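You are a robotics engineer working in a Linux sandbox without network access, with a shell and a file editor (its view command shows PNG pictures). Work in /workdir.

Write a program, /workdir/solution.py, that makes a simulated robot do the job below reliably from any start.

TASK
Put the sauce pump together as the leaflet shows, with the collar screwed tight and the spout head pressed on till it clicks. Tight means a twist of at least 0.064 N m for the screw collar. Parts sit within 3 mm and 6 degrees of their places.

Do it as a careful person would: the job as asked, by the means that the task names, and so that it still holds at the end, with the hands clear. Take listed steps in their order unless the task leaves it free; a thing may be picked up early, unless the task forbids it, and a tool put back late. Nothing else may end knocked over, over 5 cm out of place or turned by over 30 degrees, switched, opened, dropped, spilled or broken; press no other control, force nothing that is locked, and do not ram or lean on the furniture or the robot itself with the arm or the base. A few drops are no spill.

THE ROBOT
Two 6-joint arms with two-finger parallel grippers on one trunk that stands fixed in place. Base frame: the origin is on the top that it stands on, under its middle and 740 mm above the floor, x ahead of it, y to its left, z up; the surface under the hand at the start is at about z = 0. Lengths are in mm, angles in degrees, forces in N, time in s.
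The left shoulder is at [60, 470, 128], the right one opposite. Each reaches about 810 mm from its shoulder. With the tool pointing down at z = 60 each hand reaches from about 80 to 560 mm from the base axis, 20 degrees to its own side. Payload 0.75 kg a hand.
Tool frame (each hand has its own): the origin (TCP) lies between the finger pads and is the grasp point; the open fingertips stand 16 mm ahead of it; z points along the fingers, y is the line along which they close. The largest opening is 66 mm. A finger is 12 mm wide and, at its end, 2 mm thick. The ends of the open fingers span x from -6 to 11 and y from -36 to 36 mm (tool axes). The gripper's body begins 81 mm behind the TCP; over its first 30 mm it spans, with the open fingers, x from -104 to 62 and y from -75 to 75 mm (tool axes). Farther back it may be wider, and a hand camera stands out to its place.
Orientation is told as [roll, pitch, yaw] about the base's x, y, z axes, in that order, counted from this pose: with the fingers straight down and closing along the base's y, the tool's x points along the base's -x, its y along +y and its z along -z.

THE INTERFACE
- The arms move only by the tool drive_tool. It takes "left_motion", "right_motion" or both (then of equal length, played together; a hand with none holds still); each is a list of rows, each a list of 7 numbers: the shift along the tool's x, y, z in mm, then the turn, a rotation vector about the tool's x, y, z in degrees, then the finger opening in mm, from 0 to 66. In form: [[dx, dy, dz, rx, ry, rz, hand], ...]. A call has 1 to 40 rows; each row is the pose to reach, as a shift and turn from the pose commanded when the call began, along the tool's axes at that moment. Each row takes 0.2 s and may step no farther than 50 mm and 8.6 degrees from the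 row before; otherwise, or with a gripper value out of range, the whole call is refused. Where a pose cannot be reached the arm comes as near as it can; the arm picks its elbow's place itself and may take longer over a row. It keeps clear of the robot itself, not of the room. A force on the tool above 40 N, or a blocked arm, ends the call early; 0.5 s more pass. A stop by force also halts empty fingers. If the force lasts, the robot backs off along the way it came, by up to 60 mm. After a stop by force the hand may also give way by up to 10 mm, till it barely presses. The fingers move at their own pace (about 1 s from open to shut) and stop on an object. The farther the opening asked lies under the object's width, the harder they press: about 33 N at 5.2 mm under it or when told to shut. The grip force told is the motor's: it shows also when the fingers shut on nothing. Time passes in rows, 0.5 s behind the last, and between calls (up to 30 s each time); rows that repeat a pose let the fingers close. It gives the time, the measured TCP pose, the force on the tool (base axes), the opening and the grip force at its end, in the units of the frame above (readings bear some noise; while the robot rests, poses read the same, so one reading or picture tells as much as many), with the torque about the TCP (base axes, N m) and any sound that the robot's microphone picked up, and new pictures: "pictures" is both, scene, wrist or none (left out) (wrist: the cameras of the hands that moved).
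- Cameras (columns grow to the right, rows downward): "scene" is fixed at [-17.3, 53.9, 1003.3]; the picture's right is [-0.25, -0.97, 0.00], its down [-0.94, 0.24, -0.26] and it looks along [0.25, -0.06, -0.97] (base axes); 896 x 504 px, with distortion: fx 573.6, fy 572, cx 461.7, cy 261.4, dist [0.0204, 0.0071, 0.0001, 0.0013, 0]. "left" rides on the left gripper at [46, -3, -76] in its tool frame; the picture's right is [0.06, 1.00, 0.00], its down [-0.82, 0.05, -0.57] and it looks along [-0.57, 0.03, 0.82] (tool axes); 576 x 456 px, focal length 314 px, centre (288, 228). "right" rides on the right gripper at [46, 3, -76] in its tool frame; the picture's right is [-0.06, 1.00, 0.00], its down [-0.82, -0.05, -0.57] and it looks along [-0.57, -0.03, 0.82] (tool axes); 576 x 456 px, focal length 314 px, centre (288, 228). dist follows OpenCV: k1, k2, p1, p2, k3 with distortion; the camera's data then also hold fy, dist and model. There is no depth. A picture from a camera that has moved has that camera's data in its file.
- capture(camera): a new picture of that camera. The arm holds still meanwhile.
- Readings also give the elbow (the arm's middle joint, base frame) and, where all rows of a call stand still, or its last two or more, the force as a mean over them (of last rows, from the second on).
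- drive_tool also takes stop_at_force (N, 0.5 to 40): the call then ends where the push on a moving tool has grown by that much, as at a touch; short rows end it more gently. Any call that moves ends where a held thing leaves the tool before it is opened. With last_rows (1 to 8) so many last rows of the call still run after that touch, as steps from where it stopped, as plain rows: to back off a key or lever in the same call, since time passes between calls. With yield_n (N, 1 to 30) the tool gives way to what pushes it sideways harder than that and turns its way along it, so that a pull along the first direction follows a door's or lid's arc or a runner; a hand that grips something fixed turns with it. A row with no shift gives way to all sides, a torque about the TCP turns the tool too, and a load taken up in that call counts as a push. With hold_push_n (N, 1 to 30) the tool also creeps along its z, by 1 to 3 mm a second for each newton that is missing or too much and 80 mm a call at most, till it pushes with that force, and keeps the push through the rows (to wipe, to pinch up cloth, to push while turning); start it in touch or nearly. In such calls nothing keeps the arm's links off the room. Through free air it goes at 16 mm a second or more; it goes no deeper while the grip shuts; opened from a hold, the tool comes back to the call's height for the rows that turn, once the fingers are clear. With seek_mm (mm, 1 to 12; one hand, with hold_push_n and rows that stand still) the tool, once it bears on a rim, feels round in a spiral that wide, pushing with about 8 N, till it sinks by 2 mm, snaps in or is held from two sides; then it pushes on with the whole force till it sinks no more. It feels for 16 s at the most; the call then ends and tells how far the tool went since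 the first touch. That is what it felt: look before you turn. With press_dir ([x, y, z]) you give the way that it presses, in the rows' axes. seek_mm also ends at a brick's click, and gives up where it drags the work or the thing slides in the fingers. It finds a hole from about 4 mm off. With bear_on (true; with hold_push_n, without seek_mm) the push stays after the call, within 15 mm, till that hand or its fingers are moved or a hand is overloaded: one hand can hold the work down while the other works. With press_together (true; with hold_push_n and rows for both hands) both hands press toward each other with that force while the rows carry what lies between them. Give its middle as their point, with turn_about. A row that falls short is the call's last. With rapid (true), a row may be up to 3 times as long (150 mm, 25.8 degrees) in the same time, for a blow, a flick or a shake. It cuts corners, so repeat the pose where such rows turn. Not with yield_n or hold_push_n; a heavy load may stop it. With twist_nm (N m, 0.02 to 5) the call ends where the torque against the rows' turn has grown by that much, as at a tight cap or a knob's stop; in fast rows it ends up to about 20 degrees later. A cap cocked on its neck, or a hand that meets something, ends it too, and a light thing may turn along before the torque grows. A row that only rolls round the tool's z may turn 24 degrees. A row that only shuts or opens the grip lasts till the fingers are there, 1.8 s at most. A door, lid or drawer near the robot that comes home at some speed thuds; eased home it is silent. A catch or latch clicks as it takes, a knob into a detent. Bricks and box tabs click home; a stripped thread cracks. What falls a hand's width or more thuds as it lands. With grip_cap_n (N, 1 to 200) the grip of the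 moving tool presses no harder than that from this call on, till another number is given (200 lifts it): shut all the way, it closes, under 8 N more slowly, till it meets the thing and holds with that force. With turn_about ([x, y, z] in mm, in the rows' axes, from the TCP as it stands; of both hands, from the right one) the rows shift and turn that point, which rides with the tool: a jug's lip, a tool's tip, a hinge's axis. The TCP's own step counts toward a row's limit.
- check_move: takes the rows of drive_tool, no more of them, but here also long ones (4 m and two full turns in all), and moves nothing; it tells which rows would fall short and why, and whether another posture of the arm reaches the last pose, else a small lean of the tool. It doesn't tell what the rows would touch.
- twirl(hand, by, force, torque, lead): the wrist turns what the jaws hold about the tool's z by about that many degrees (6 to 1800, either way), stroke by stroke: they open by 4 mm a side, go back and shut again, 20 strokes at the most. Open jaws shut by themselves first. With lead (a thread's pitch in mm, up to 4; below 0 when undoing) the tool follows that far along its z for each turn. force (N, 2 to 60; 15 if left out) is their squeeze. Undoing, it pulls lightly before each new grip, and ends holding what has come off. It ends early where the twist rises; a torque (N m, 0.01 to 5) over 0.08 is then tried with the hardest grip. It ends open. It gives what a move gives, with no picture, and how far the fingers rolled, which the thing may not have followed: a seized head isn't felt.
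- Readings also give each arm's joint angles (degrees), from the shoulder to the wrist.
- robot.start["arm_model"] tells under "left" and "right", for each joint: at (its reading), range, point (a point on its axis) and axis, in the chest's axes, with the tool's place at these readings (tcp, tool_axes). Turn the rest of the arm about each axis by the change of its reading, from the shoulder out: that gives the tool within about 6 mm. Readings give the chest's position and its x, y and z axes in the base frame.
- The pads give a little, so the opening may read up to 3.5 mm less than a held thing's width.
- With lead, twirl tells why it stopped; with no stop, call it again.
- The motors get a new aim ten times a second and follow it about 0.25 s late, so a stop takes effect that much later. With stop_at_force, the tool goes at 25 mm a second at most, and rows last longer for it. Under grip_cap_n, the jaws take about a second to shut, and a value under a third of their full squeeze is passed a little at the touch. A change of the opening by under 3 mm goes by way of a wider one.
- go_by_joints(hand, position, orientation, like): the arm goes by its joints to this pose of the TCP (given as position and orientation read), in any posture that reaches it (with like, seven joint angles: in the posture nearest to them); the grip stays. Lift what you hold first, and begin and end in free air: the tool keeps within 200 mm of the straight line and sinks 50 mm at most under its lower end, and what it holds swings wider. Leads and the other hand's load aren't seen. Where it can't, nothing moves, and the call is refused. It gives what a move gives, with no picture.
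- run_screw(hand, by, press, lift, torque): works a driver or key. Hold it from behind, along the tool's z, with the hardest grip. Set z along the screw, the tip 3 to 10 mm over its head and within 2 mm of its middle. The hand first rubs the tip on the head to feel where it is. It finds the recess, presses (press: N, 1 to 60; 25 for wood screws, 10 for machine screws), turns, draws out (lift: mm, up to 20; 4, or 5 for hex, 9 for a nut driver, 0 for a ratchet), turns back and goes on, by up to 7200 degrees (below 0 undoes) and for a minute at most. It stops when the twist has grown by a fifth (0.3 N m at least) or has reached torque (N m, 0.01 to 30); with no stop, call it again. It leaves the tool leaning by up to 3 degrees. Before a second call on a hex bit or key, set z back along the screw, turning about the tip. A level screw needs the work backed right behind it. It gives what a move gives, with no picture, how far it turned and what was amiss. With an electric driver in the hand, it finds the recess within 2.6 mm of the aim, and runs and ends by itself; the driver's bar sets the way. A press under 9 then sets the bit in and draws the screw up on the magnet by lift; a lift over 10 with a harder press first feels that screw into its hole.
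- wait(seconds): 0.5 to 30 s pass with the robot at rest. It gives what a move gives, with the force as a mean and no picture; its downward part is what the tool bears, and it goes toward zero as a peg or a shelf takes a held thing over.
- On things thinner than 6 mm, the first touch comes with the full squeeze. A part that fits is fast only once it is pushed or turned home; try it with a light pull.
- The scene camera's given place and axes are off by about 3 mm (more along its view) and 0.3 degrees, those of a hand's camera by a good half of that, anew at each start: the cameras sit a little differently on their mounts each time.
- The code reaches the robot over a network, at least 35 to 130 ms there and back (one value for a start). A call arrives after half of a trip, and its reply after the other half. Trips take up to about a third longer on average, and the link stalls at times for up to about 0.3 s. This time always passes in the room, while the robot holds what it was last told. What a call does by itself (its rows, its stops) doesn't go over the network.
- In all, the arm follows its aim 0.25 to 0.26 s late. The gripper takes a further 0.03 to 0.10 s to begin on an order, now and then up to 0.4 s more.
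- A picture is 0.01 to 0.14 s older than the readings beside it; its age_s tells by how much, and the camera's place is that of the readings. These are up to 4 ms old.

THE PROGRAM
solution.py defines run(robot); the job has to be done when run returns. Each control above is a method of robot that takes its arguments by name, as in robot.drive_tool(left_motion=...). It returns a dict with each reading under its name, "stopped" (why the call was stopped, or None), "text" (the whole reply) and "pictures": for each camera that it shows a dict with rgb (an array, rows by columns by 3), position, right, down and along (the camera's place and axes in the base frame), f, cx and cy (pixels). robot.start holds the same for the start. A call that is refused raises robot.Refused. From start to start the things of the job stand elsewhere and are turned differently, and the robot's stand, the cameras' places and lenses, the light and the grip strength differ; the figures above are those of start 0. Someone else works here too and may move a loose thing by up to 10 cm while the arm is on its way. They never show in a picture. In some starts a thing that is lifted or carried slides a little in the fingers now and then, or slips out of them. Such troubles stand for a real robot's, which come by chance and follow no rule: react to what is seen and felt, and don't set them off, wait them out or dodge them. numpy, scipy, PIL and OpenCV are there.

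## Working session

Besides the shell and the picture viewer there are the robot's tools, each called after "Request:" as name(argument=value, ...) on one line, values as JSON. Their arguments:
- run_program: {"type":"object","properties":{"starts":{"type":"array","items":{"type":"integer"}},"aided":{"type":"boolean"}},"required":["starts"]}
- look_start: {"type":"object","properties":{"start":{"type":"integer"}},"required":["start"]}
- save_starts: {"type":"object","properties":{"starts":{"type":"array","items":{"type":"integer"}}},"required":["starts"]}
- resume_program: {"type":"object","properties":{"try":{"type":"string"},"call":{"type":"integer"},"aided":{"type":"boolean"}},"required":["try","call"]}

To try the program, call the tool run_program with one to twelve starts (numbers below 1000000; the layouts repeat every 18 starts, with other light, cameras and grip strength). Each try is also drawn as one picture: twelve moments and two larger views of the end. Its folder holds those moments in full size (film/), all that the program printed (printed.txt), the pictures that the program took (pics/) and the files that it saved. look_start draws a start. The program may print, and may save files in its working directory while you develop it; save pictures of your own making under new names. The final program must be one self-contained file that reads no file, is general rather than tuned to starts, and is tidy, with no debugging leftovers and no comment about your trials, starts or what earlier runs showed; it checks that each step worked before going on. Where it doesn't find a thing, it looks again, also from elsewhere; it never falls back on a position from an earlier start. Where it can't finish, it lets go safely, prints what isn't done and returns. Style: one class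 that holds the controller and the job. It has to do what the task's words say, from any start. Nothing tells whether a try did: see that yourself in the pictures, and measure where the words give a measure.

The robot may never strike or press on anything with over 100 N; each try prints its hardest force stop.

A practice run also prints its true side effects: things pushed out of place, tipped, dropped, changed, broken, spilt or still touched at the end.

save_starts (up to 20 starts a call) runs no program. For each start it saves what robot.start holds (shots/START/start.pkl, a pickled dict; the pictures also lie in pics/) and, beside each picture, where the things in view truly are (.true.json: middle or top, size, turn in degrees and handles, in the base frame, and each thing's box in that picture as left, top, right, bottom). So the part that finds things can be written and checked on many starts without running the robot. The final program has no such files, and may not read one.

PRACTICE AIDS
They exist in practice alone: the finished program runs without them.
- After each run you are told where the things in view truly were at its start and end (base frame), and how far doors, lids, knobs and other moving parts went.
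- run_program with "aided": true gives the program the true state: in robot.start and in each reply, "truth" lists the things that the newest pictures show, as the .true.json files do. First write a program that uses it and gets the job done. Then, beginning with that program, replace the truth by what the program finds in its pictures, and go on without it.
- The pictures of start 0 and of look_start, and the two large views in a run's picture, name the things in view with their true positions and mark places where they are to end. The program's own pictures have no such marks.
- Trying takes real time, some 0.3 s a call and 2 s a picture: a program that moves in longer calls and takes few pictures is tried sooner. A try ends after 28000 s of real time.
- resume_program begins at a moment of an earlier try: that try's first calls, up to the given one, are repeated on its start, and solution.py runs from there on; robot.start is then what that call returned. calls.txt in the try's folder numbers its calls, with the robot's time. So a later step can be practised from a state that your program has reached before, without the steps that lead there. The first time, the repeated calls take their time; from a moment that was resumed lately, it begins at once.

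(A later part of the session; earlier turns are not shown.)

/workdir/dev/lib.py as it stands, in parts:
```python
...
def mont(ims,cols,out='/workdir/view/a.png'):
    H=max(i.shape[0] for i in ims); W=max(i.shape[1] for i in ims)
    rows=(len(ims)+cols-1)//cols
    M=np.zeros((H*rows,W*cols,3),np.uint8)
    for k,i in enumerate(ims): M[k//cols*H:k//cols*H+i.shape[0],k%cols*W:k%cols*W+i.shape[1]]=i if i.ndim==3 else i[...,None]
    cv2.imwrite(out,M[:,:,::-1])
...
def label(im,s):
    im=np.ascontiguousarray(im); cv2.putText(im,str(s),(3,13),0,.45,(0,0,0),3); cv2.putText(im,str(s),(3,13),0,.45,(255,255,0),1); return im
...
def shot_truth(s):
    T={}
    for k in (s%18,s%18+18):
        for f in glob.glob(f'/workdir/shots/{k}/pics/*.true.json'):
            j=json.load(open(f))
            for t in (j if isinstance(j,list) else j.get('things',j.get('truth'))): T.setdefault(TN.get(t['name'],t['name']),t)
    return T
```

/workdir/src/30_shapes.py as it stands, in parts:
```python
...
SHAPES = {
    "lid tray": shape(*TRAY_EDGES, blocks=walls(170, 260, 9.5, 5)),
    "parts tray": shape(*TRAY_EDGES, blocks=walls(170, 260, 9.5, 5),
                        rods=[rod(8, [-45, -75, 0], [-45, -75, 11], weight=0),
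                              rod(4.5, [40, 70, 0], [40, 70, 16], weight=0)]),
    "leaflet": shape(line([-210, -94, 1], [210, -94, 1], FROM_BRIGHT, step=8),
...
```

```bash
cd /workdir; cat src/50_job.py
```

```text
# ---------------------------------------------------------------- the hands and the job's measures

# What the joints' commands must lead by: always, and in the direction in which they move.
SAG = np.array([0, -.95, -.4, 0, -.12, 0])
FRICTION = np.array([.2, .65, .45, .25, .25, .15])
RUN_UP = np.array([.6, -.9, -.7, .7, .8, .7])
LOWEST_JOINTS, HIGHEST_JOINTS = np.array([-165, -90, 22, -100, 8, -168]), np.array([165, 66, 160, 100, 120, 168])
ELBOW_OVERHANG = 78.0
PARK = {hand: frame([300, 440 * side, 260], pointing(0)) for hand, side in SIDE.items()}
OTHER = {"left": "right", "right": "left"}
OPEN = 66.0

# The hand as balls in tool axes (x, y, z, radius); a finger's y counts from its inner face.
FINGER_BALLS = np.array([[0, 1, 14.5, 1.6], [7.3, 1, 14.5, 1.6], [-1, 3.5, 7, 3.5], [7, 3.5, 7, 3.5], [-3, 6, -2, 5],
                         [7, 6, -2, 5], [-7, 11, -14, 8], [8, 11, -14, 8], [-12, 15, -30, 11], [11, 15, -30, 11],
                         [-15, 19, -48, 14], [14, 19, -48, 14], [0, 20, -68, 16]])
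PALM_BALLS = np.array([[0, y, -88, 22] for y in range(-60, 61, 24)] + [[50, 0, -82, 15], [32, 0, -84, 10]]
                      + [[x, y, z, 22] for x, z in ((-92, -116), (-65, -125)) for y in (-12, 12)]
                      + [[0, 0, z, 42] for z in (-125, -165, -205)])
PINCH = np.array([3.6, 0, 9.0])

# Where a part may be pinched: height on its axis, width there, and the tool's leans from that axis.
# The first way is the one in which it is fitted, with no more than the fit's lean.
PINCHES = {"lid": [(21.5, 49.6, (0, 10, 20))],
           "barrel": [(95.5, 31, (0, 12, 25)), (50, 32, (45, 60))],
           "ball": [(9.5, 16, (0, 15, 30, 45))],
           "spring": [(27, 24.6, (0, 12, 25)), (22, 24.6, (45, 60))],
           "plunger": [(68, 11.6, (0, 12, 25)), (40, 11.6, (45, 60))],
           "collar": [(10, 42, (0, 15, 30))],
           "head": [(23, 33.7, (0, 12, 25))]}

# The parts in the leaflet's order: what each goes on, the height of its foot on that, and its turns that fit;
# then, counted from that seat, the heights at which it enters and at which the hand lets it go.
FITS = {"lid": Record(base="jar", seat=77, turns=(0, 180), entry=8, release=0, lean=10),
        "barrel": Record(base="lid", seat=-53, turns=range(0, 360, 30), entry=82, release=0, lean=12),
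        "ball": Record(base="barrel", seat=4, turns=range(0, 360, 30), entry=98, release=100, lean=30),
        "spring": Record(base="barrel", seat=28, turns=range(0, 360, 30), entry=74, release=59, lean=12),
        "plunger": Record(base="barrel", seat=64, turns=range(0, 360, 30), entry=38, release=0, lean=12),
        "collar": Record(base="plunger", seat=25, turns=range(0, 360, 30), entry=61, release=7, lean=0),
        "head": Record(base="plunger", seat=71.3, turns=(-90,), entry=15, release=0, lean=12)}
SQUARE_DEPTH, THREAD_PITCH, TIGHT_TWIST = 15.0, 3.0, .12
HOPS = [0 * X] + [radius * rot(Z * turn) @ X for radius, first in ((1.6, 0), (3.2, 30))
                  for turn in first + np.array([0, 180, 60, 240, 120, 300])]
STANDING, FREE, HELD = (.1, .1, 3, 5, 5, 1), (3, 3, 3, 3, 3, 3), (.7, 1, 1, .7, .4, .7)


def within_limits(joints):
    """Whether the arm can take these joint angles with its elbow still over the table."""
    if joints is None or (joints < LOWEST_JOINTS).any() or (joints > HIGHEST_JOINTS).any():
        return False
    swing, shoulder = np.radians(joints[:2])
    return (UPPER_ARM[0] * np.cos(shoulder) + UPPER_ARM[2] * np.sin(shoulder)) * np.sin(swing) > -ELBOW_OVERHANG


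def looking_at(point, yaw, pitch, distance):
    """The tool's pose from which the hand's camera sees the point between the fingertips."""
    axes = pointing(yaw, pitch)
    return frame(point - axes @ (np.array([46, 0, -76]) + distance * unit(np.array([-.5, 0, .87]))), axes)


def hand_balls(gap):
    finger = FINGER_BALLS + [0, gap / 2, 0, 0]
    return np.vstack([np.stack([finger, finger * [1, -1, 1, 1]], 1).reshape(-1, 4), PALM_BALLS])


def hand_bottom(pose):
    balls = hand_balls(OPEN)
    return (carry(pose, balls[:, :3])[:, 2] - balls[:, 3]).min()


def extremes(form, pose):
    """The lowest and the highest point of a shape in this pose."""
    heights = [carry(pose, form.ball * Z)[2] + side * form.ball for side in (1, -1)] * bool(form.ball)
    for low, high in form.blocks:
        reach = abs(pose[2, :3]) @ (high - low) / 2
        heights += [carry(pose, (low + high) / 2)[2] + side * reach for side in (1, -1)]
    for part in form.rods:
        reach = part.radius * np.sqrt(max(0.0, 1 - (pose[2, :3] @ part.axis) ** 2))
        heights += [carry(pose, part.start + part.axis * along)[2] + side * reach
                    for along in (0, part.span) for side in (1, -1)]
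    return min(heights), max(heights)


def backed(pose, distance):
    return shifted(pose, -distance * pose[:3, 2])


def body_of(name, pose, spread=(.1, .1, 3, 5, 5, .3)):
    return Record(name=name, shape=SHAPES[name], pose=pose, guess=pose, spread=np.array(spread, float), hand=None,
                  match=0.0, seen=0.0, lost=False)


class PumpJob:
    """The controller and the job.  A step that goes wrong raises RuntimeError, and is then begun anew."""

    def __init__(self, robot):
        self.robot = robot
        self.errors = {"left": 0 * ERROR_SPREAD, "right": 0 * ERROR_SPREAD, "scene": 0 * SCENE_SPREAD}
        self.things, self.fixtures, self.built = {}, {"stand": body_of("stand", frame())}, ["jar"]
        self.heard, self.failed_grasps = "", []
        self.note(robot.start)
        self.command = dict(self.read)
        self.goal = dict(self.joints)
        self.way = {hand: np.zeros(6) for hand in SIDE}
        self.trim = {hand: np.zeros(6) for hand in SIDE}
        self.opening = {hand: OPEN for hand in SIDE}

    # ------------------------------------------------------------ readings and pictures

    def note(self, reply):
        self.reply = reply
        self.heard += str(reply.get("heard") or "")
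        self.read = {hand: frame(reply[hand + "_position"], Rotation.from_euler(
            "xyz", reply[hand + "_orientation"], degrees=True).as_matrix() @ DOWN) for hand in SIDE}
        self.joints = {hand: np.array(reply[hand + "_joint angles"], float)[[0, 1, 3, 4, 5, 6]] for hand in SIDE}
        return reply

    def tool(self, hand):
        return arm_error(hand, self.joints[hand], self.errors[hand])[0] @ self.read[hand]

    def gap(self, hand):
        return self.reply[hand + "_finger_gap"]

    def look(self, camera):
        if camera in SIDE:
            reply, gap = self.drive(camera, self.leading(camera, [self.goal[camera]]), "wrist"), self.gap(camera)
        else:
            reply, gap = self.robot.capture(camera=camera), None
        view = make_view(camera, reply["pictures"][camera], self.read, self.joints, gap)
        set_camera(view, self.errors)
        return view

    def held(self, hand):
        return next((body for body in self.things.values() if body.hand == hand), None)

    def world_pose(self, body):
        return self.tool(body.hand) @ body.pose if body.hand else body.pose

    def solids(self):
        return [body for body in self.things.values() if "tray" not in body.name and not body.lost]

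    # ------------------------------------------------------------ moving

    def joints_to(self, hand, pose):
        """The readings at which the tool truly has this pose, or None if the arm can't take it."""
        joints = joints_for(hand, shifted(pose, -25 * unit(pose[:3, 3] - SHOULDER[hand])))
        for _ in range(3):
            if joints is not None:
                joints = joints_for(hand, inverse(arm_error(hand, joints, self.errors[hand])[0]) @ pose)
        return joints if within_limits(joints) else None

    def reach(self, hand, pose):
        joints = self.joints_to(hand, pose)
        if joints is None:
            raise RuntimeError("a pose was out of reach")
        return joints

    def restart_from_readings(self, hand):
        self.command[hand], self.goal[hand], self.way[hand] = self.read[hand], self.joints[hand], np.zeros(6)

    def reset_aim(self, hand):
        """Makes the pose that the arm is told known again; the hand has to be in free air."""
        position, orientation, joints = (self.reply[f"{hand}_{key}"] for key in ("position", "orientation", "joint angles"))
        self.restart_from_readings(hand)
        self.trim[hand] = np.zeros(6)
        self.note(self.robot.go_by_joints(hand=hand, position=np.add(position, 8 * Z).tolist(), orientation=orientation,
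                                          like=joints))
        self.command[hand] = shifted(self.command[hand], 8 * Z)

    def drive(self, hand, commands, pictures="none", **options):
        """Plays commanded joint angles, one row each or more where the step is long."""
        poses = [self.command[hand]]
        for joints in commands:
            last, step = poses[-1], step_between(poses[-1], chain(hand, joints)[0])
            count = int(max(length(step[:3]) / 8, length(step[3:]) / 46)) + 1
            poses += [nudged(last, step * k / count) for k in range(1, count + 1)]
        for first in range(1, len(poses), 40):
            steps = [inverse(self.command[hand]) @ pose for pose in poses[first:first + 40]]
            rows = [[*step[:3, 3].tolist(), *rotvec(step).tolist(), self.opening[hand]] for step in steps]
            self.note(self.robot.drive_tool(**{hand + "_motion": rows}, pictures=pictures, **options))
            self.command[hand] = poses[first + len(rows) - 1]
            if self.reply["stopped"]:
                self.restart_from_readings(hand)
                raise RuntimeError(self.reply["stopped"])
        return self.reply

    def leading(self, hand, path):
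        """The commands that make the joints follow this path against their friction."""
        commands = []
        for joints in path:
            change = (joints - self.goal[hand]) / .06
            self.way[hand] = (self.way[hand] + change * (abs(change) > .15)).clip(-1, 1)
            self.goal[hand] = joints
            commands.append(joints + SAG + self.trim[hand] + FRICTION * self.way[hand])
        return commands

    def line_to(self, hand, start, end, pace):
        """Joint angles along a straight line of the tool, at most pace mm apart."""
        first, last = chain(hand, start)[0][:3, 3], chain(hand, end)[0][:3, 3]
        count = int(max(length(last - first) / pace, length(end - start) / min(6.0, pace / 2))) + 1
        path = []
        for share in np.arange(1, count) / count:
            between = start + share * (end - start)
            straight = joints_for(hand, frame(first + share * (last - first), chain(hand, between)[0][:3, :3]))
            path.append(straight if within_limits(straight) and abs(straight - between).max() < 40 else between)
        return path + [end]

    def move(self, hand, *poses, pace=32.0):
        """Takes the tool along straight lines through these poses."""
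        path = [self.goal[hand]]
        for pose in poses:
            path += self.line_to(hand, path[-1], self.reach(hand, pose), pace)
        self.drive(hand, self.leading(hand, path[1:] + path[-1:]))

    def settle(self, hand, pose, tolerance=.5):
        """Brings the tool exactly to a pose in free air; each try comes from a little above and aside."""
        end = self.reach(hand, pose)
        for gain in (.9, .6, .6, .6, .6):
            path = self.line_to(hand, self.goal[hand], end + RUN_UP, 25)
            commands = self.leading(hand, path + [end + RUN_UP * share for share in (1, .7, .4, .15, 0, 0)])
            self.way[hand][[0, 3, 5]] = 0
            self.drive(hand, commands + self.leading(hand, [end]))
            miss = step_between(self.tool(hand), pose)
            miss = max(length(miss[3:5]), abs(miss[5]) / 2, length(miss[:3]))
            if miss < tolerance:
                return
            self.trim[hand] = (self.trim[hand] + gain * (end - self.joints[hand])).clip(-1.5, 1.5)
        if miss > 4:
            self.reset_aim(hand)
            raise RuntimeError("the hand didn't get to its pose")

    def grip(self, hand, opening):
        self.opening[hand] = float(min(opening, OPEN))
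        self.drive(hand, self.leading(hand, [self.goal[hand]]))

    def ceiling(self, start, end):
        """The height above which nothing stands between two places, even if a loose part was moved meanwhile."""
        way = np.linspace(start[:2], end[:2], 20)
        return max([105.0 * ("barrel" not in self.things), 40.0]
                   + [extremes(body.shape, body.pose)[1] for body in self.solids() if not body.hand
                      and (body.name not in self.built or length(way - body.pose[:2, 3]).min() < 190)])

    def climb(self, hand, pose, height):
        """Poses from this one up to a height: straight up where the arm can, and away from the camera's pole."""
        poses = [pose]
        while poses[-1][2, 3] < height - 3:
            up = shifted(poses[-1], Z * min(30.0, height - poses[-1][2, 3]))
            outward = (up[:3, 3] - SHOULDER[hand]) * [1, 1, 0]
            aside = (shifted(up, unit(outward) * np.sign(350 - length(outward)) * by) for by in range(0, 160, 6))
            poses.append(next((one for one in aside if self.joints_to(hand, one) is not None), up))
        clear = shifted(poses[-1], X * (150 - poses[-1][0, 3]))
        return poses + [clear] * bool(length(poses[-1][:2, 3]) < 150 and self.joints_to(hand, clear) is not None)

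    def go_over(self, hand, pose):
        """Goes up till hand and load clear everything, across, and down to the pose."""
        here, load = chain(hand, self.goal[hand])[0], self.held(hand)
        here = arm_error(hand, self.goal[hand], self.errors[hand])[0] @ here
        hanging = max(one[2, 3] - min(hand_bottom(one), extremes(load.shape, one @ load.pose)[0] if load else np.inf)
                      for one in (here, pose))
        height = self.ceiling(here[:3, 3], pose[:3, 3]) + 20 + hanging
        self.move(hand, *self.climb(hand, here, height)[1:], *self.climb(hand, pose, height)[::-1])
        miss = step_between(self.tool(hand), pose)
        if length(miss[:3]) > 5 or length(miss[3:]) > 16:
            self.reset_aim(hand)
            raise RuntimeError("the arm fell short")

    def park(self, hand):
        if length(self.tool(hand)[:3, 3] - PARK[hand][:3, 3]) > 50:
            self.go_over(hand, PARK[hand])

    # ------------------------------------------------------------ planning

    def floor_at(self, place):
        """The height of what a part stands on here."""
        trays = [body for body in self.things.values() if "tray" in body.name]
        return 4.0 * any((abs(carry(inverse(tray.pose), place)[:2]) < [83, 128]).all() for tray in trays)

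    def room(self, poses, gap, without=()):
        """The least room that the hand has in these poses, counted more strictly for its bulky parts."""
        balls = hand_balls(gap)
        centres = np.array([carry(pose, balls[:, :3]) for pose in poses])
        margins = balls[:, 3] + (-balls[:, 2] / 12).clip(0, 6)
        rooms = [20 * ((centres[..., 2] - margins).min() - self.floor_at(poses[0][:3, 3]))]
        for body in (*self.things.values(), *self.fixtures.values()):
            if body.name not in without and not body.hand and not body.lost:
                gaps = clearance(body.shape, carry(inverse(body.pose), centres)) - margins
                rooms.append(gaps.min() * (2 if "tray" in body.name else 1))
        return min(rooms)

    def strain(self, hand, pose):
        """A cost for how awkward a pose is for the arm; infinite where it can't take it."""
        joints = joints_for(hand, pose)
        if joints is None or not 45 < joints[2] < 115 or joints[4] > 105:
            joints = self.joints_to(hand, pose)
        if not within_limits(joints) or joints[2] < 30 or abs(joints[5]) > 160:
            return np.inf
        return (max(0.0, 50 - joints[2]) / 14) ** 2 + (joints[5] / 110) ** 4 + (joints[3] / 50) ** 2

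    def grasps(self, part, most_lean):
        """Ways to take a part with the jaws level: the tool's pose in the part's frame, the width, a cost."""
        for height, width, leans in PINCHES[part.name]:
            for lean in {side * one for one in leans for side in (1, -1) if one <= most_lean}:
                for turn in range(0, 360, 90 if part.name == "lid" else 15):
                    grasp = frame(height * Z, pointing(turn, lean)) @ frame(-PINCH)
                    taking = part.pose @ grasp
                    if abs(taking[2, 1]) > .3 or taking[2, 2] > -.45 or part.name == "head" and abs(wrap(turn, 180)) > 45:
                        continue
                    failures = sum(length(step_between(taking, other)) < 25 for other in self.failed_grasps)
                    yield grasp, width, abs(lean) / 8 + 10 * abs(taking[2, 1]) + 5 * failures

    def plan(self, part, goals, most_lean, headroom):
        """The easiest hand, grasp and goal with which to take a part to one of the goals, or None."""
        best, options = Record(cost=100.0, hand=None), []
        for grasp, width, cost in self.grasps(part, most_lean):
            for hand in SIDE:
                taking = part.pose @ grasp
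                strain = sum(self.strain(hand, one) for one in (taking, backed(taking, 45), shifted(taking, 30 * Z))) / 2
                options.append((cost + strain, hand, grasp, width))
        for cost, hand, grasp, width in sorted(options, key=lambda option: option[0]):
            if cost >= best.cost:
                break
            way = [backed(part.pose @ grasp, back) for back in (0, 20, 45)]
            way += [shifted(way[-1], Z * up) for up in (30, 60, 100)]
            spare, room = max(((spare, self.room(way, min(OPEN, width + spare), [part.name])) for spare in (22, 14, 8)),
                              key=lambda one: min(one[1], 8) + one[0] / 5)
            if room < .5:
                continue
            cost += (22 - spare) / 5 + 12 / (room + .5)
            for goal, extra in goals:
                if cost + extra < best.cost and length(goal[:2, 3] - SHOULDER[hand][:2]) < 680:
                    way = [goal @ grasp, shifted(goal @ grasp, Z * headroom), backed(goal @ grasp, 45)]
                    total = cost + extra + self.strain(hand, way[1]) * (3 if headroom else 1)
                    if total < best.cost and self.strain(hand, way[0]) + self.strain(hand, way[2]) < np.inf:
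                        total += 12 / max(.01, self.room(way, width + 14, [part.name, *self.built * (headroom > 0)]))
                        if total < best.cost:
                            best = Record(cost=total, hand=hand, grasp=grasp, goal=goal, width=width, spare=spare)
        return best if best.hand else None

    def free_spots(self, part):
        """The roomiest places to stand a part on that both arms reach, each with a cost."""
        spots = np.array([[x, y, 0.0] for x in range(110, 420, 10) for y in range(-100, 110, 10)])
        spots[:, 2] = [self.floor_at(spot) for spot in spots]
        worth = np.full(len(spots), 70.0)
        for other in (*self.things.values(), *self.fixtures.values()):
            if other is not part and not other.lost:
                gaps = clearance(other.shape, carry(inverse(self.world_pose(other)), spots + 5 * Z))
                worth = np.minimum(worth, 3 * (gaps - 22) if "tray" in other.name else gaps - 20)
        farthest = np.max([length(spots[:, :2] - SHOULDER[hand][:2]) for hand in SIDE], 0)
        worth -= .8 * (farthest - 515).clip(0)
        for _ in range(6):
            spot = spots[worth.argmax()]
            yield spot, (70 - worth.max()) / 12
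            worth[length(spots - spot) < 35] = -np.inf
```

```bash
cd /workdir; cat src/60_find.py src/70_steps.py
```

```text
    # ------------------------------------------------------------ getting to know the table

    def view_from(self, hands, point, yaw, pitch, distance):
        """A picture of a point from about this direction, with the hand that gets there most easily, or None."""
        options, top = [], self.ceiling(point, point) + 12
        for turn in range(-180, 180, 20):
            for lean in (0, -15, 15, -30, -45):
                poses = (looking_at(point, yaw + turn, pitch + lean, distance + more) for more in (0, 30, 60, 100, 150))
                pose = next((pose for pose in poses if hand_bottom(pose) > top), None)
                for hand in hands if pose is not None else ():
                    cost = abs(turn) / 30 + abs(lean) / 12 + self.strain(hand, pose) / 2
                    options.append((cost, hand, pose))
        for cost, hand, pose in sorted(options, key=lambda option: option[0]):
            if cost < np.inf and self.room([pose], OPEN) > 20 and self.joints_to(hand, pose) is not None:
                self.park(OTHER[hand])
                self.opening[hand] = OPEN
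                self.go_over(hand, pose)
                return self.look(hand)
        return None

    def survey(self):
        jar, lid, tray = (self.things[name].pose[:3, 3] for name in ("jar", "lid", "parts tray"))
        jar = jar + 60 * Z
        targets = {"left": [(lid, -20, 25, 260), (lid, -110, 5, 240), (jar, -130, 20, 240), (jar, -40, 0, 240),
                            (jar, 40, 10, 240), (jar, -70, 30, 260)],
                   "right": [(tray - 90 * Y, 0, 25, 280), (tray - 60 * X, 120, 15, 260), (tray + 60 * Y, 60, 25, 280),
                             (tray + 60 * X, -30, 10, 260), (tray, 30, -10, 280), (jar, 60, -10, 260)]}
        views = [self.view_from([hand], *target) for hand in SIDE for target in targets[hand]]
        return [view for view in views if view]

    def calibrate(self, views):
        large = [self.things[name] for name in ("jar", "lid", "lid tray", "parts tray")]
        for hand in SIDE:
            self.errors[hand] = rough_errors([view for view in views if view.name == hand], large, large[:2])
        for view in views:
            set_camera(view, self.errors)
        adjust(views, large, large[:2], self.errors, (6, 5, 4, 3, 2, 1.5, 1, 1), True)

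    def refine(self, views, bodies, spread, steps=None):
        """Fits bodies to these pictures, after a search over steps for the first of them."""
        if steps is not None:
            search(views, bodies[0], self.solids(), steps)
        for body in bodies:
            body.guess, body.spread = body.pose, np.array(spread, float)
        adjust(views, bodies, self.solids(), self.errors, (3, 2, 1.5, 1, 1))

    # ------------------------------------------------------------ taking and setting down

    def sight(self, views, part, reach):
        """Measures a loose part from close by; it counts as lost if it isn't about where it was."""
        before, spread = part.pose, STANDING if tilt_of(part.pose) < 2 else FREE
        floor = self.floor_at(before[:3, 3])
        if spread is STANDING and abs(before[2, 3] - floor) < 4:
            part.pose = upright([*before[:2, 3], floor], yaw_of(before))
        self.refine(views, [part], spread, grid(0, 0, 0, (reach, 1), (reach, 1), 0))
        if part.match < .2:
            part.pose, part.lost = before, True
            raise RuntimeError(f"the {part.name} wasn't where it had been")
        if length(part.pose[:3, 3] - before[:3, 3]) > 12:
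            raise RuntimeError(f"the {part.name} had been moved")

    def check_hold(self, part, view):
        """Notices whether the part has left the fingers or slid down in them."""
        if abs(self.gap(part.hand) + 1 - part.width) > 4:
            raise RuntimeError(f"the {part.name} wasn't held")
        if part.name not in ("ball", "spring"):
            before = part.pose
            search([view], part, self.solids(), np.outer(range(13), [0, 0, 0, *-view.tools[part.hand][2, :3]]))
            if length(part.pose[:3, 3] - before[:3, 3]) < 2.5:
                part.pose = before
            self.refine([view], [part], HELD)

    def take(self, part, plan):
        hand = plan.hand
        self.park(OTHER[hand])
        self.opening[hand] = min(OPEN, plan.width + plan.spare)
        self.failed_grasps.append(part.pose @ plan.grasp)
        self.go_over(hand, backed(part.pose @ plan.grasp, 45))
        views = [self.look(hand)]
        self.sight(views, part, 25)
        self.settle(hand, backed(part.pose @ plan.grasp, 22), 1.5)
        views.append(self.look(hand))
        self.sight(views, part, 0)
        self.settle(hand, backed(part.pose @ plan.grasp, 22), .8)
        self.move(hand, part.pose @ plan.grasp, pace=8)
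        self.sight([self.look(hand)], part, 0)
        self.grip(hand, 0)
        part.pose, part.hand, part.width = inverse(self.tool(hand)) @ part.pose, hand, plan.width
        pinch = carry(part.pose @ plan.grasp, PINCH)
        squared = rot(np.degrees(np.cross(part.pose[:3, 2], -Y * part.pose[1, 2])))
        if part.name == "lid":
            squared = rot(Z * -wrap(yaw_of(part.pose), 90)) @ squared
        part.pose = frame(pinch * [1, 0, 1], squared) @ frame(-pinch) @ part.pose
        here = self.tool(hand)
        self.move(hand, shifted(here, 12 * Z), shifted(here, 30 * Z), pace=8)
        self.check_hold(part, self.look(hand))
        self.failed_grasps.pop()

    def holding_at(self, part, goal, height):
        return shifted(goal, Z * height) @ inverse(part.pose)

    def height_over(self, part, goal):
        return self.world_pose(part)[2, 3] - goal[2, 3]

    def lower(self, part, goal, height, lowest, press=4.0):
        """Lowers a held part over the goal till the hand trails by press mm; gives the height that it got to."""
        while height > lowest:
            before, height = self.height_over(part, goal), max(lowest, height - 4)
            self.move(part.hand, self.holding_at(part, goal, height), pace=5)
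            reached = self.height_over(part, goal)
            pushed = self.reply[part.hand + "_ft_force"][2] > 8
            if reached - height > press + 5 * (not pushed) and before - reached < 1.5:
                break
        return self.height_over(part, goal)

    def release(self, part, spare=14.0):
        """Stops pressing, opens the fingers and draws them back."""
        hand, here = part.hand, self.tool(part.hand)
        self.goal[hand] = self.joints[hand]
        self.grip(hand, 0)
        part.pose, part.hand = self.world_pose(part), None
        self.grip(hand, part.width + spare)
        self.move(hand, backed(here, 20), backed(here, 40), pace=8)

    def set_down(self, part, goal):
        hand = part.hand
        self.go_over(hand, self.holding_at(part, goal, 24))
        self.settle(hand, self.holding_at(part, goal, 14), 1.5)
        self.check_hold(part, self.look(hand))
        if self.lower(part, goal, 14, -8, 3) > 8:
            raise RuntimeError(f"something was in the {part.name}'s way")
        self.release(part)
        part.pose = upright([*part.pose[:2, 3], goal[2, 3]], yaw_of(part.pose))
        self.sight([self.look(hand)], part, 8)

    def seat(self, name, turn):
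        """Where a part's foot belongs; the turn counts from the jar's."""
        fit = FITS[name]
        base = self.things[fit.base].pose
        mouth = carry(base, Z * (fit.seat + fit.entry))
        if name == "collar":
            mouth = (mouth + self.things["barrel"].pose[:3, 3]) / 2
        return upright([*mouth[:2], base[2, 3] + fit.seat], yaw_of(self.things["jar"].pose) + turn)

    def plan_fit(self, part):
        fit = FITS[part.name]
        goals = [(shifted(self.seat(part.name, turn), Z * fit.release), 0) for turn in fit.turns]
        return self.plan(part, goals, fit.lean, fit.entry - fit.release + 12)

    def fetch(self, part):
        """Takes a part so that it can be fitted, after standing it in a better place if need be; gives its turn."""
        plan = self.plan_fit(part)
        if plan is None or plan.cost > 6:
            goals = []
            for spot, cost in self.free_spots(part):
                for yaws in ((0, 180), (60, 240), (120, 300)) if part.name == "head" else (range(0, 360, 30),):
                    onward = self.plan_fit(Record(name=part.name, pose=upright(spot, yaws[0])))
                    goals += [(upright(spot, yaw), cost + onward.cost) for yaw in yaws if onward]
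            aside = self.plan(part, goals, 90, 0)
            if aside and (plan is None or aside.cost + 3 < plan.cost):
                self.take(part, aside)
                self.set_down(part, aside.goal)
                plan = self.plan_fit(part)
        if plan is None:
            part.lost = True
            raise RuntimeError(f"no way was found to take the {part.name}")
        self.take(part, plan)
        return yaw_of(plan.goal) - yaw_of(self.things["jar"].pose)

    # ------------------------------------------------------------ fitting

    def sight_pump(self, views):
        """Measures what has been built so far; the jar and the parts in it go where the lid is seen."""
        lid, before = self.things["lid"], self.things["lid"].pose
        self.refine(views, [lid], (.3, .3, 2, 3, 3, 1), grid(0, 0, (4, 2), (8, 1), (8, 1), 0))
        if lid.match < .35:
            lid.pose, self.things["jar"].lost = before, True
            raise RuntimeError("the jar wasn't where it had been")
        for name in set(self.built) - {"lid"}:
            self.things[name].pose = lid.pose @ inverse(before) @ self.things[name].pose
        tops = [self.things[name] for name in ("barrel", "plunger") if name in self.built]
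        if tops:
            self.refine(views, tops, (.4, .4, .1, 1.2, 1.2, .5))

    def line_up(self, part, turn):
        """Holds the part over its place, after a look past it at what it goes on."""
        hand, entry, views = part.hand, FITS[part.name].entry, []
        for height, aside in ((entry + 22, 26), (entry + 14, 0)):
            pose = self.holding_at(part, self.seat(part.name, turn), height)
            ways = [shifted(pose, unit(pose[:3, 0] * [1, 1, 0]) * -aside * share) for share in (1, .5, 0)]
            pose = next((one for one in ways if self.strain(hand, one) < np.inf), None)
            if pose is not None:
                if not views:
                    self.go_over(hand, pose)
                self.settle(hand, pose, 1.5)
                views.append(self.look(hand))
                self.check_hold(part, views[-1])
                if part.name != "lid":
                    self.sight_pump(views)

    def turn_in(self, part, goal, height):
        """Turns the barrel on the socket's rim till its square drops in; gives its pose and height then."""
        way = np.sign(self.joints[part.hand][5]) * -SIDE[part.hand] or 1
        for _ in range(33):
            goal = goal @ upright(0 * Z, 3 * way)
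            self.move(part.hand, self.holding_at(part, goal, height - 6), pace=8)
            if self.height_over(part, goal) < height - 2.5:
                return goal, self.lower(part, goal, height - 6, -10)
        return goal, height

    def insert(self, part, turn):
        """Lowers a held part into its place; where it lands on a rim, it is lifted and tried a little aside."""
        hand, fit = part.hand, FITS[part.name]
        dropped = part.name in ("ball", "spring")
        height = fit.entry + 12
        for hop in HOPS:
            goal = shifted(self.seat(part.name, turn), hop)
            if height > fit.entry:
                self.settle(hand, self.holding_at(part, goal, height), .5)
            else:
                self.move(hand, self.holding_at(part, goal, height), pace=4)
            height = self.lower(part, goal, height, fit.release - 10 * (not dropped))
            if part.name == "head" and height < fit.entry - 6 and "snap" not in self.heard:
                height = self.lower(part, goal, height - 4, -25, 22)
            if part.name == "barrel" and abs(height - SQUARE_DEPTH) < 6:
                goal, height = self.turn_in(part, goal, height)
                turn = yaw_of(goal) - yaw_of(self.things["jar"].pose)
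            if height > fit.release + 3 and "snap" not in self.heard:
                self.check_hold(part, self.look(hand))
                height = self.height_over(part, goal)
            if height < fit.release - 6:
                break
            if height < fit.release + 3.5 or "snap" in self.heard:
                return
            height += 7
            self.move(hand, self.holding_at(part, goal, height), pace=5)
        self.things["jar"].lost = True
        raise RuntimeError(f"the {part.name} didn't go into its place")

    def screw_on(self, hand, collar):
        """Twirls the collar down its thread till the wrist feels the twist rise."""
        self.refine([self.look(hand)], [collar], (.5, .5, .1, 2, 2, 2))
        self.grip(hand, OPEN)
        pose = frame(collar.pose[:3, 3] + 19 * Z, pointing(yaw_of(self.tool(hand)) + 180))
        pose = pose @ frame(axes=rot(Z * SIDE[hand] * self.joints[hand][5]))
        self.settle(hand, shifted(pose, 22 * Z), .6)
        self.move(hand, pose, pace=8)
        rolled = 0.0
        while rolled < 1300 and not (rolled and self.reply["stopped"]):
            self.note(self.robot.twirl(hand=hand, by=720, force=10, torque=TIGHT_TWIST, lead=THREAD_PITCH))
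            rolled += max(90.0, self.reply["fingers rolled"])
        tight = "twist" in (self.reply["stopped"] or "")
        self.restart_from_readings(hand)
        self.move(hand, shifted(self.tool(hand), 25 * Z), shifted(self.tool(hand), 62 * Z), pace=12)
        self.reset_aim(hand)
        return tight
```

```bash
cd /workdir; cat dev/build.sh dev/wrap.py dev/m3.py dev/x9.py dev/data.py dev/lib.py dev/ov.py dev/calls.py dev/c.sh dev/rep.py; ls runs; ls shots | head -50; ls shots/0 shots/0/pics
```

```text
#!/bin/bash
cd /workdir
if [ -z "$1" ]; then cat src/[1-9]*.py > solution.py; else cat src/[1-8]*.py dev/wrap.py "$@" > solution.py; fi
python -c "compile(open('solution.py').read(),'s','exec')"
# ---------------------------------------------------------------- DEV
import pickle, time, os, sys, traceback, glob
np.set_printoptions(precision=2, suppress=True, linewidth=200)
TN={'sauce jar':'jar','pump lid':'lid','pump barrel':'barrel','valve ball':'ball','pump spring':'spring','plunger':'plunger','screw collar':'collar','spout head':'head','green parts tray':'parts tray','green lid tray':'lid tray'}
def true_pose(t):
    n=TN[t['name']]; p=np.array([*t['centre'][:2],t['foot_top_z'][0]]); yaw=t['yaw']
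    if n=='head':
        yaw-=90; p[:2]-=27.5*np.array([np.cos(np.radians(yaw)),np.sin(np.radians(yaw))])
    return upright(p,yaw)
class Spy:
    def __init__(s,robot):
        s.r=robot; s.n=0; s.truth={}; s.Refused=robot.Refused; s.start=robot.start; s.f=open('log.pkl','wb'); s.t=open('dev.txt','w'); s.put('start',{},robot.start)
    def put(s,name,kw,r):
        e={k:v for k,v in r.items() if k!='pictures'}; e['call']=name; e['kw']=kw; e['n']=s.n
        e['pictures']={c:{**{k:v for k,v in p.items() if k!='rgb'},'png':cv2.imencode('.png',np.asarray(p['rgb'])[:,:,::-1])[1].tobytes()} for c,p in (r.get('pictures') or {}).items()}
        for t in r.get('truth') or []: s.truth[TN.get(t['name'],t['name'])]=t
        pickle.dump(e,s.f); s.f.flush()
        extra=[l for l in r.get('text','').split('\n') if not l.startswith(('left','right','time_s','chest')) and l.strip()]
        if extra and name!='start': s.say('  >>',name,' | '.join(extra)[:400])
    def say(s,*a): print(s.n,*a,file=s.t); s.t.flush()
    def __getattr__(s,name):
        f=getattr(s.r,name)
        def call(**kw):
            r=f(**kw); s.n+=1; s.put(name,kw,r); return r
        return call
def dots(im,uv,col=(255,0,255),sc=1,org=(0,0),r=8):
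    for u,v in uv:
        if abs(u)<3000 and abs(v)<3000: cv2.circle(im,(int(round(((u-org[0]+.5)*sc-.5)*8)),int(round(((v-org[1]+.5)*sc-.5)*8))),r,col,-1,cv2.LINE_AA,3)
def snap(job,v,bodies,tag,others=None):
    im=cv2.resize(v.rgb,None,fx=2,fy=2,interpolation=cv2.INTER_CUBIC)
    for b,col in zip(bodies,[(255,0,255),(0,255,255)]*9):
        rows,pl,n=seen_edges(v,b,job.solids() if others is None else others); dots(im,pl[in_sight(v,pl)&(rows[:,9]>0)],col,2)
    os.makedirs('ov',exist_ok=True); cv2.imwrite(f'ov/{job.robot.n:04d}_{tag}.jpg',im[:,:,::-1],[1,88])
def checkpoint(job,tag):
    pickle.dump(({k:v for k,v in job.__dict__.items() if k!='robot'},job.robot.truth),open(f'ck_{tag}.pkl','wb')); job.robot.say('CHECKPOINT',tag)
def restore(job,path):
    d,t=pickle.load(open(path,'rb')); job.__dict__.update(d); job.robot.truth={**t,**job.robot.truth}; job.note(job.robot.start)
    for b in job.things.values(): b.shape=SHAPES[b.name]
def tr(job,n):
    t=job.robot.truth.get(n)
    return f"{n}:{t['centre']} z{t['foot_top_z']} yaw{t['yaw']} tilt{t['tilt']}" if t else n+':?'
def feel(job,h): return f"F{np.array(job.reply[h+'_ft_force'])} gap{job.gap(h)}"
def traced(name,after):
    f=getattr(PumpJob,name)
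    def g(self,*a,**k):
        t=time.process_time(); r=f(self,*a,**k); self.dt=time.process_time()-t; after(self,r,*a,**k); return r
    setattr(PumpJob,name,g)
_refine=PumpJob.refine
def refine(self,views,bodies,spread,steps=None):
    old=[b.pose for b in bodies]; _refine(self,views,bodies,spread,steps); who=sys._getframe(1).f_code.co_name
    for b,o in zip(bodies,old):
        w=self.world_pose(b); self.robot.say(' ',who,b.name,'by',step_between(o,b.pose).round(1),'m%.2f s%.0f'%(b.match,b.seen),'at',w[:3,3].round(1),'yaw%.0f tilt%.1f'%(yaw_of(w),tilt_of(w)),('in %s'%b.pose[:3,3].round(1)) if b.hand else '',tr(self,b.name))
    snap(self,views[-1],bodies,who+'_'+bodies[0].name)
PumpJob.refine=refine
traced('plan',lambda s,r,p,g,l,h: hasattr(p,'shape') and s.robot.say('plan',p.name,'none' if r is None else f'{r.hand} {r.cost:.1f} {r.spare} {s.joints_to(r.hand,p.pose@r.grasp).round()} {r.goal[:3,3].round()}','t%.1f'%s.dt))
traced('lower',lambda s,r,p,g,h,l,*a: s.robot.say('lower',p.name,'from %.1f to %.1f'%(h,r),'off',(s.world_pose(p)[:2,3]-g[:2,3]).round(1),feel(s,p.hand)))
traced('turn_in',lambda s,r,p,g,h: s.robot.say('turn_in','%.0f deg'%wrap(yaw_of(r[0])-yaw_of(g)),'%.1f -> %.1f'%(h,r[1])))
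traced('screw_on',lambda s,r,*a: s.robot.say('screw_on',r))
traced('calibrate',lambda s,r,V: s.robot.say('cal',len(V),'t%.1f'%s.dt,*[(n,step_between(b.guess,b.pose)[2:5].round(1),round(b.match,2)) for n,b in s.things.items() if n in('jar','lid','lid tray','parts tray')]))
def safe(f):
    def run(robot):
        job=PumpJob(Spy(robot))
        try: f(job)
        except Exception: job.robot.say(traceback.format_exc()); print(traceback.format_exc()[-300:])
    return run
def truth_things(job,names=None):
    for n,t in job.robot.truth.items():
        if n in SHAPES and (names is None or n in names): job.things[n]=body_of(n,true_pose(t))
def peek(job,tag):
    b=job.things['barrel']; p=carry(b.pose,102*Z)
    for yaw in (0,-40,-80,40):
        ax=pointing(heading(p-SHOULDER['left'])+yaw,15); pose=frame(p+Z*125-ax@[46,0,-76],ax)
        if job.joints_to('left',pose) is not None:
            job.park('right'); job.opening['left']=66.; job.go_over('left',pose); v=job.look('left'); snap(job,v,[],'peek_'+tag); return
@safe
def run(job):
    say=job.robot.say; T=job.things
    for h in SIDE: job.park(h)
    sc=job.look('scene'); truth_things(job,('jar','lid','lid tray','parts tray'))
    t=job.robot.truth.get('sauce pump leaflet')
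    if t: job.fixtures['leaflet']=body_of('leaflet',upright([*t['centre'][:2],0],t['yaw']))
    V=job.survey(); job.calibrate(V+[sc]); truth_things(job,[n for n in FITS if n!='lid'])
    for n in FITS:
        if n not in T: print('unseen',n); return
    checkpoint(job,'cal'); out=[]
    for n in FITS:
        part=T[n]
        for attempt in range(4):
            try:
                if part.lost:
                    for yaw in (0,90): job.view_from(list(SIDE),part.pose[:3,3]*[1,1,0],heading(part.pose[:3,3]-SHOULDER['left' if part.pose[1,3]>0 else 'right'])+yaw,15,260)
                    for h in SIDE: job.park(h)
                    job.look('scene'); t=job.robot.truth[n]; say('refound',tr(job,n))
                    if n!='ball' and t['tilt']>10 or t['foot_top_z'][0]>15: print(*out,'| END',tr(job,n)); return
                    part.pose=true_pose(t) if n!='ball' else upright(np.array(t['centre'])-8*Z); part.lost=False
                if n=='head' and job.robot.truth[n]['tilt']>10: print(*out,'| END',tr(job,n)); return
                turn=job.fetch(part); h=part.hand; job.line_up(part,turn); job.heard=''; job.insert(part,turn)
                job.release(part,10 if n in('ball','spring') else 14)
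                if n=='collar': job.screw_on(h,part)
                seat=job.seat(n,turn); v=job.look(h)
                if n in('ball','spring'): part.pose=seat
                else: job.refine([v],[part],(1,1,2,2,2,3),grid(0,0,0,0,0,(10,1))); say('seated',n,(part.pose[:3,3]-seat[:3,3]).round(1))
                if n=='lid': part.pose=part.pose@upright(0*Z,180*(abs(wrap(turn))>90))
                job.built.append(n)
                if n in('barrel','ball','spring'): peek(job,n)
                say('DONE',tr(job,n),job.heard); out.append(f"{n}@{job.robot.truth[n]['foot_top_z'][0]}"); checkpoint(job,n)
                break
            except RuntimeError as e:
                say('SETBACK',n,e,tr(job,n)); out.append(f'[{n}: {str(e)[:70]}]')
                if T['jar'].lost: print(*out,'| END jar',tr(job,'jar')); return
                h=part.hand
                if h and job.gap(h)>part.width-5: print(*out,'| END holding'); return
                if h: part.pose=job.world_pose(part); part.hand=None; part.lost=True; job.grip(h,40)
        else: break
    for h in SIDE: job.park(h)
    print(*out)
exec(open('/workdir/dev/lib.py').read())
for _f in sorted(glob.glob('/workdir/src/5*.py')): exec(compile(open(_f).read()+''.join(open(g).read() for g in sorted(glob.glob('/workdir/src/[6-8]*.py'))),'job','exec'))
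def survey_data(run):
    d,t=pickle.load(open(glob.glob(f'/workdir/runs/{run}/ck_cal.pkl')[0],'rb'))
    n=[int(l.split()[0]) for l in open(glob.glob(f'/workdir/runs/{run}/dev.txt')[0]) if 'CHECKPOINT cal' in l][0]
    f=open(glob.glob(f'/workdir/runs/{run}/log.pkl')[0],'rb'); V=[]; last=None
    for k in range(n+1):
        e=pickle.load(f)
        if 'left_position' in e: last=e
        for c,p in e['pictures'].items():
            if k==0: continue
            p['rgb']=cv2.imdecode(np.frombuffer(p['png'],np.uint8),1)[:,:,::-1].copy(); V.append(view_of({**last,'pictures':e['pictures']},c,d['errors']))
    for b in d['things'].values(): b.shape=SHAPES[b.name]; b.lost=False
    return Record(views=V,errors=d['errors'],things=d['things'],truth=t,run=run)
RUNS=['010_start0','012_start1','020_start2','020_start3','012_start4','020_start5','020_start6','012_start7','020_start8','020_start9','012_start16']
import glob, os, pickle, json, sys, time
for _f in sorted(glob.glob('/workdir/src/[1-4]*.py')):
    exec(compile(open(_f).read(), _f, 'exec'))
np.set_printoptions(precision=2, suppress=True, linewidth=200)
def load(run):
    L = pickle.load(open(glob.glob(f'/workdir/runs/{run}/log.pkl')[0],'rb'))
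    for e in L:
        for c,p in e.get('pictures',{}).items():
            p['rgb'] = cv2.imdecode(np.frombuffer(p['png'],np.uint8),1)[:,:,::-1].copy()
    return L
def mont(ims,cols,out='/workdir/view/a.png'):
    H=max(i.shape[0] for i in ims); W=max(i.shape[1] for i in ims)
    rows=(len(ims)+cols-1)//cols
    M=np.zeros((H*rows,W*cols,3),np.uint8)
    for k,i in enumerate(ims): M[k//cols*H:k//cols*H+i.shape[0],k%cols*W:k%cols*W+i.shape[1]]=i if i.ndim==3 else i[...,None]
    cv2.imwrite(out,M[:,:,::-1])
def dots(im,uv,col=(255,0,255),sc=1,org=(0,0),r=8):
    for u,v in uv:
        if abs(u)<3000 and abs(v)<3000: cv2.circle(im,(int(round(((u-org[0]+.5)*sc-.5)*8)),int(round(((v-org[1]+.5)*sc-.5)*8))),r,col,-1,cv2.LINE_AA,3)
    return im
def label(im,s):
    im=np.ascontiguousarray(im); cv2.putText(im,str(s),(3,13),0,.45,(0,0,0),3); cv2.putText(im,str(s),(3,13),0,.45,(255,255,0),1); return im
exec(open('/workdir/dev/shapes.py').read())
def read_of(e,h): return frame(e[h+'_position'],Rotation.from_euler('xyz',e[h+'_orientation'],degrees=True).as_matrix()@DOWN)
def view_of(e,c,errors=None):
    rd={h:read_of(e,h) for h in SIDE}; q={h:np.array(e[h+'_joint angles'])[[0,1,3,4,5,6]] for h in SIDE}
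    v=make_view(c,e['pictures'][c],rd,q,e[c+'_finger_gap'] if c!='scene' else 0)
    set_camera(v,errors or noerr()); return v
def noerr(): return dict(left=np.zeros(20),right=np.zeros(20),scene=np.zeros(6))
def show(v,bodies,others=(),sc=1,crop=None,gamma=1,flip=False,found=False):
    im=v.rgb if gamma==1 else (255*(v.rgb/255.)**gamma).astype(np.uint8)
    org=(0,0)
    if crop is not None:
        c,w=crop; c=project(v,np.array(c,float))[0] if len(c)==3 else c
        org=(int(c[0]-w/2),int(c[1]-w/2)); im=cv2.warpAffine(im,np.array([[1.,0,-org[0]],[0,1,-org[1]]]),(w,w))
    im=cv2.resize(im,None,fx=sc,fy=sc,interpolation=cv2.INTER_CUBIC if sc>1 else cv2.INTER_AREA)
    for b in bodies:
        rows,pl,n=seen_edges(v,b,others); k=(in_sight(v,pl)|(b.shape is v.fingers))&(rows[:,9]>0)
        dots(im,pl[k],(255,0,255),sc,org,7)
    return np.ascontiguousarray(im[::-1,::-1]) if flip else im
TN={'sauce jar':'jar','pump lid':'lid','pump barrel':'barrel','valve ball':'ball','pump spring':'spring','plunger':'plunger','screw collar':'collar','spout head':'head','green parts tray':'parts tray','green lid tray':'lid tray'}
def true_pose(t):
    n=TN[t['name']]; p=np.array([*t['centre'][:2],t['foot_top_z'][0]]); yaw=t['yaw']
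    if n=='head': yaw-=90; p[:2]-=27.5*np.array([np.cos(np.radians(yaw)),np.sin(np.radians(yaw))])
    return upright(p,yaw)
def true_bodies(L,spread=(.1,.1,.4,.5,.5,.2)):
    B={}
    for e in L:
        for t in e.get('truth',[]):
            n=TN.get(t['name'])
            if n and n not in B: B[n]=Record(name=n,shape=mk(n.split()[-1]),pose=true_pose(t),guess=true_pose(t),spread=np.array(spread),hand=None)
    return B
def loadlog(run,pics=True):
    f=open(glob.glob(f'/workdir/runs/{run}/log.pkl')[0],'rb'); L=[]
    while True:
        try: e=pickle.load(f)
        except EOFError: break
        if pics:
            for p in e['pictures'].values(): p['rgb']=cv2.imdecode(np.frombuffer(p['png'],np.uint8),1)[:,:,::-1].copy()
        L.append(e)
    return L
def shot_truth(s):
    T={}
    for k in (s%18,s%18+18):
        for f in glob.glob(f'/workdir/shots/{k}/pics/*.true.json'):
            j=json.load(open(f))
            for t in (j if isinstance(j,list) else j.get('things',j.get('truth'))): T.setdefault(TN.get(t['name'],t['name']),t)
    return T
import sys,glob,cv2,numpy as np
exec(open('/workdir/dev/lib.py').read())
run=sys.argv[1]; sel=sys.argv[2].split(','); sc=float(sys.argv[3]); cols=int(sys.argv[4]); crop=[int(x) for x in sys.argv[5].split(',')] if len(sys.argv)>5 else None
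ims=[]
for f in sorted(glob.glob(f'/workdir/runs/{run}/ov/*.jpg')):
    n=f.split('/')[-1][:-4]
    if any((int(n[:4])==int(s) if s.isdigit() else s in n) for s in sel):
        im=cv2.imread(f)[:,:,::-1]
        if crop: im=im[2*crop[1]:2*crop[3],2*crop[0]:2*crop[2]]
        ims.append(label(cv2.resize(im[::-1,::-1],None,fx=sc/2,fy=sc/2,interpolation=cv2.INTER_AREA),(f.split('/')[-3][4:]+' ' if '*' in run else '')+n))
mont(ims,cols)
import sys
exec(open('/workdir/dev/lib.py').read())
L=loadlog(sys.argv[1],False); a,b=int(sys.argv[2]),int(sys.argv[3])
for e in L[a:b+1]:
    if e['call']=='capture': continue
    h='left' if 'left_motion' in e['kw'] or e['kw'].get('hand')=='left' else 'right'
    m=e['kw'].get(h+'_motion')
    print(e['n'],h[0],len(m) if m else e['call'],np.array(m[-1]).round(1) if m else '',e[h+'_position'],np.array(e[h+'_joint angles'])[[0,1,3,4,5,6]],e[h+'_ft_force'],e[h+'_finger_gap'],e.get('heard') or '',e.get('stopped') or '')
sed -E 's/ doubt \[[^]]*\]//; s/ +/ /g; s/\[ /[/g; s/\.0([],])/\1/g' | cut -c1-${1:-230}
def rep(path,*pairs):
    s=open('/workdir/'+path).read()
    for a,b in zip(pairs[::2],pairs[1::2]):
        assert s.count(a)==1,(path,s.count(a),a)
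        s=s.replace(a,b)
    open('/workdir/'+path,'w').write(s)
002_start14
003_start0
005_start0
005_start10
005_start5
006_start0
007_start0
008_start0
009_start0
010_start0
011_start0
012_start1
012_start16
012_start4
012_start7
013_start4
014_start4
015_start4
016_start4
017_start4
018_start4
019_start2
019_start5
020_start2
020_start3
020_start5
020_start6
020_start8
020_start9
0
1
10
11
12
13
14
15
16
17
18
19
2
20
21
22
23
24
25
26
27
28
29
3
30
31
32
33
34
35
4
5
6
7
8
9
shots/0:
pics
start.pkl

shots/0/pics:
000_left.json
000_left.png
000_left.true.json
000_right.json
000_right.png
000_right.true.json
000_scene.json
000_scene.png
000_scene.true.json
```

View /workdir/start0/pics/000_scene.png

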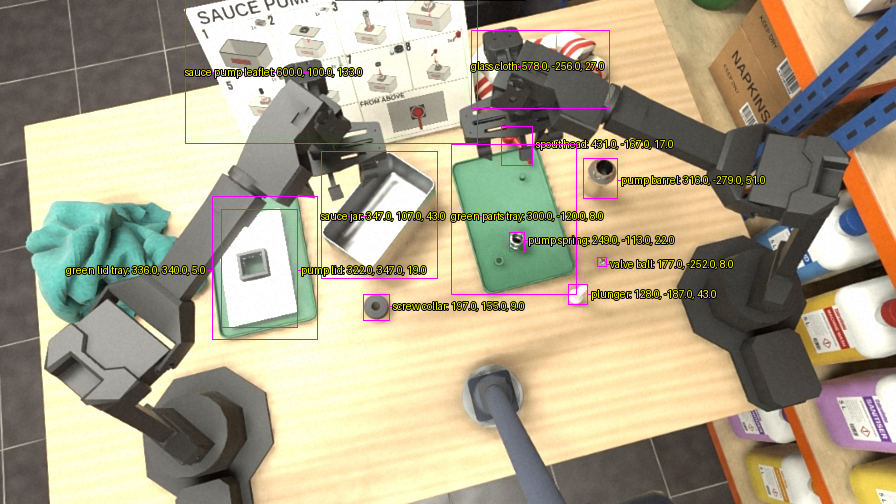

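```bash
cd /workdir; cat > /tmp/a.py <<'E'
exec(open('/workdir/dev/lib.py').read())
for s in range(18):
    T=shot_truth(s)
    print(s,' '.join(f"{n}{t['centre']}{t['size'] if n not in SHAPES and 'leaf' not in n else ''}y{t['yaw']}" for n,t in T.items() if n not in ('ball','spring','plunger','collar','head','barrel')).replace('.0','').replace('sauce pump ','').replace(', ',','))
print(T['head'])
E
python /tmp/a.py
```

```text
Traceback (most recent call last):
  File "/tmp/a.py", line 4, in <module>
    print(s,' '.join(f"{n}{t['centre']}{t['size'] if n not in SHAPES and 'leaf' not in n else ''}y{t['yaw']}" for n,t in T.items() if n not in ('ball','spring','plunger','collar','head','barrel')).replace('.0','').replace('sauce pump ','').replace(', ',','))
            ~~~~~~~~^^^^^^^^^^^^^^^^^^^^^^^^^^^^^^^^^^^^^^^^^^^^^^^^^^^^^^^^^^^^^^^^^^^^^^^^^^^^^^^^^^^^^^^^^^^^^^^^^^^^^^^^^^^^^^^^^^^^^^^^^^^^^^^^^^^^^^^^^^^^^^^^^^^^^^^^^^^^^^^^^^^^^^^^^^^^^^^^
  File "/tmp/a.py", line 4, in <genexpr>
    print(s,' '.join(f"{n}{t['centre']}{t['size'] if n not in SHAPES and 'leaf' not in n else ''}y{t['yaw']}" for n,t in T.items() if n not in ('ball','spring','plunger','collar','head','barrel')).replace('.0','').replace('sauce pump ','').replace(', ',','))
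                                        ~^^^^^^^^
KeyError: 'size'
```

```bash
cd /workdir; cat > /tmp/a.py <<'E'
exec(open('/workdir/dev/lib.py').read())
ims=[]
for s in range(18):
    im=cv2.imread(f'shots/{s}/pics/000_scene.png')[:,:,::-1]
    ims.append(label(cv2.resize(im,(448,252),interpolation=cv2.INTER_AREA),s))
mont(ims,4)
E
python /tmp/a.py
```

```text
(no output)
```

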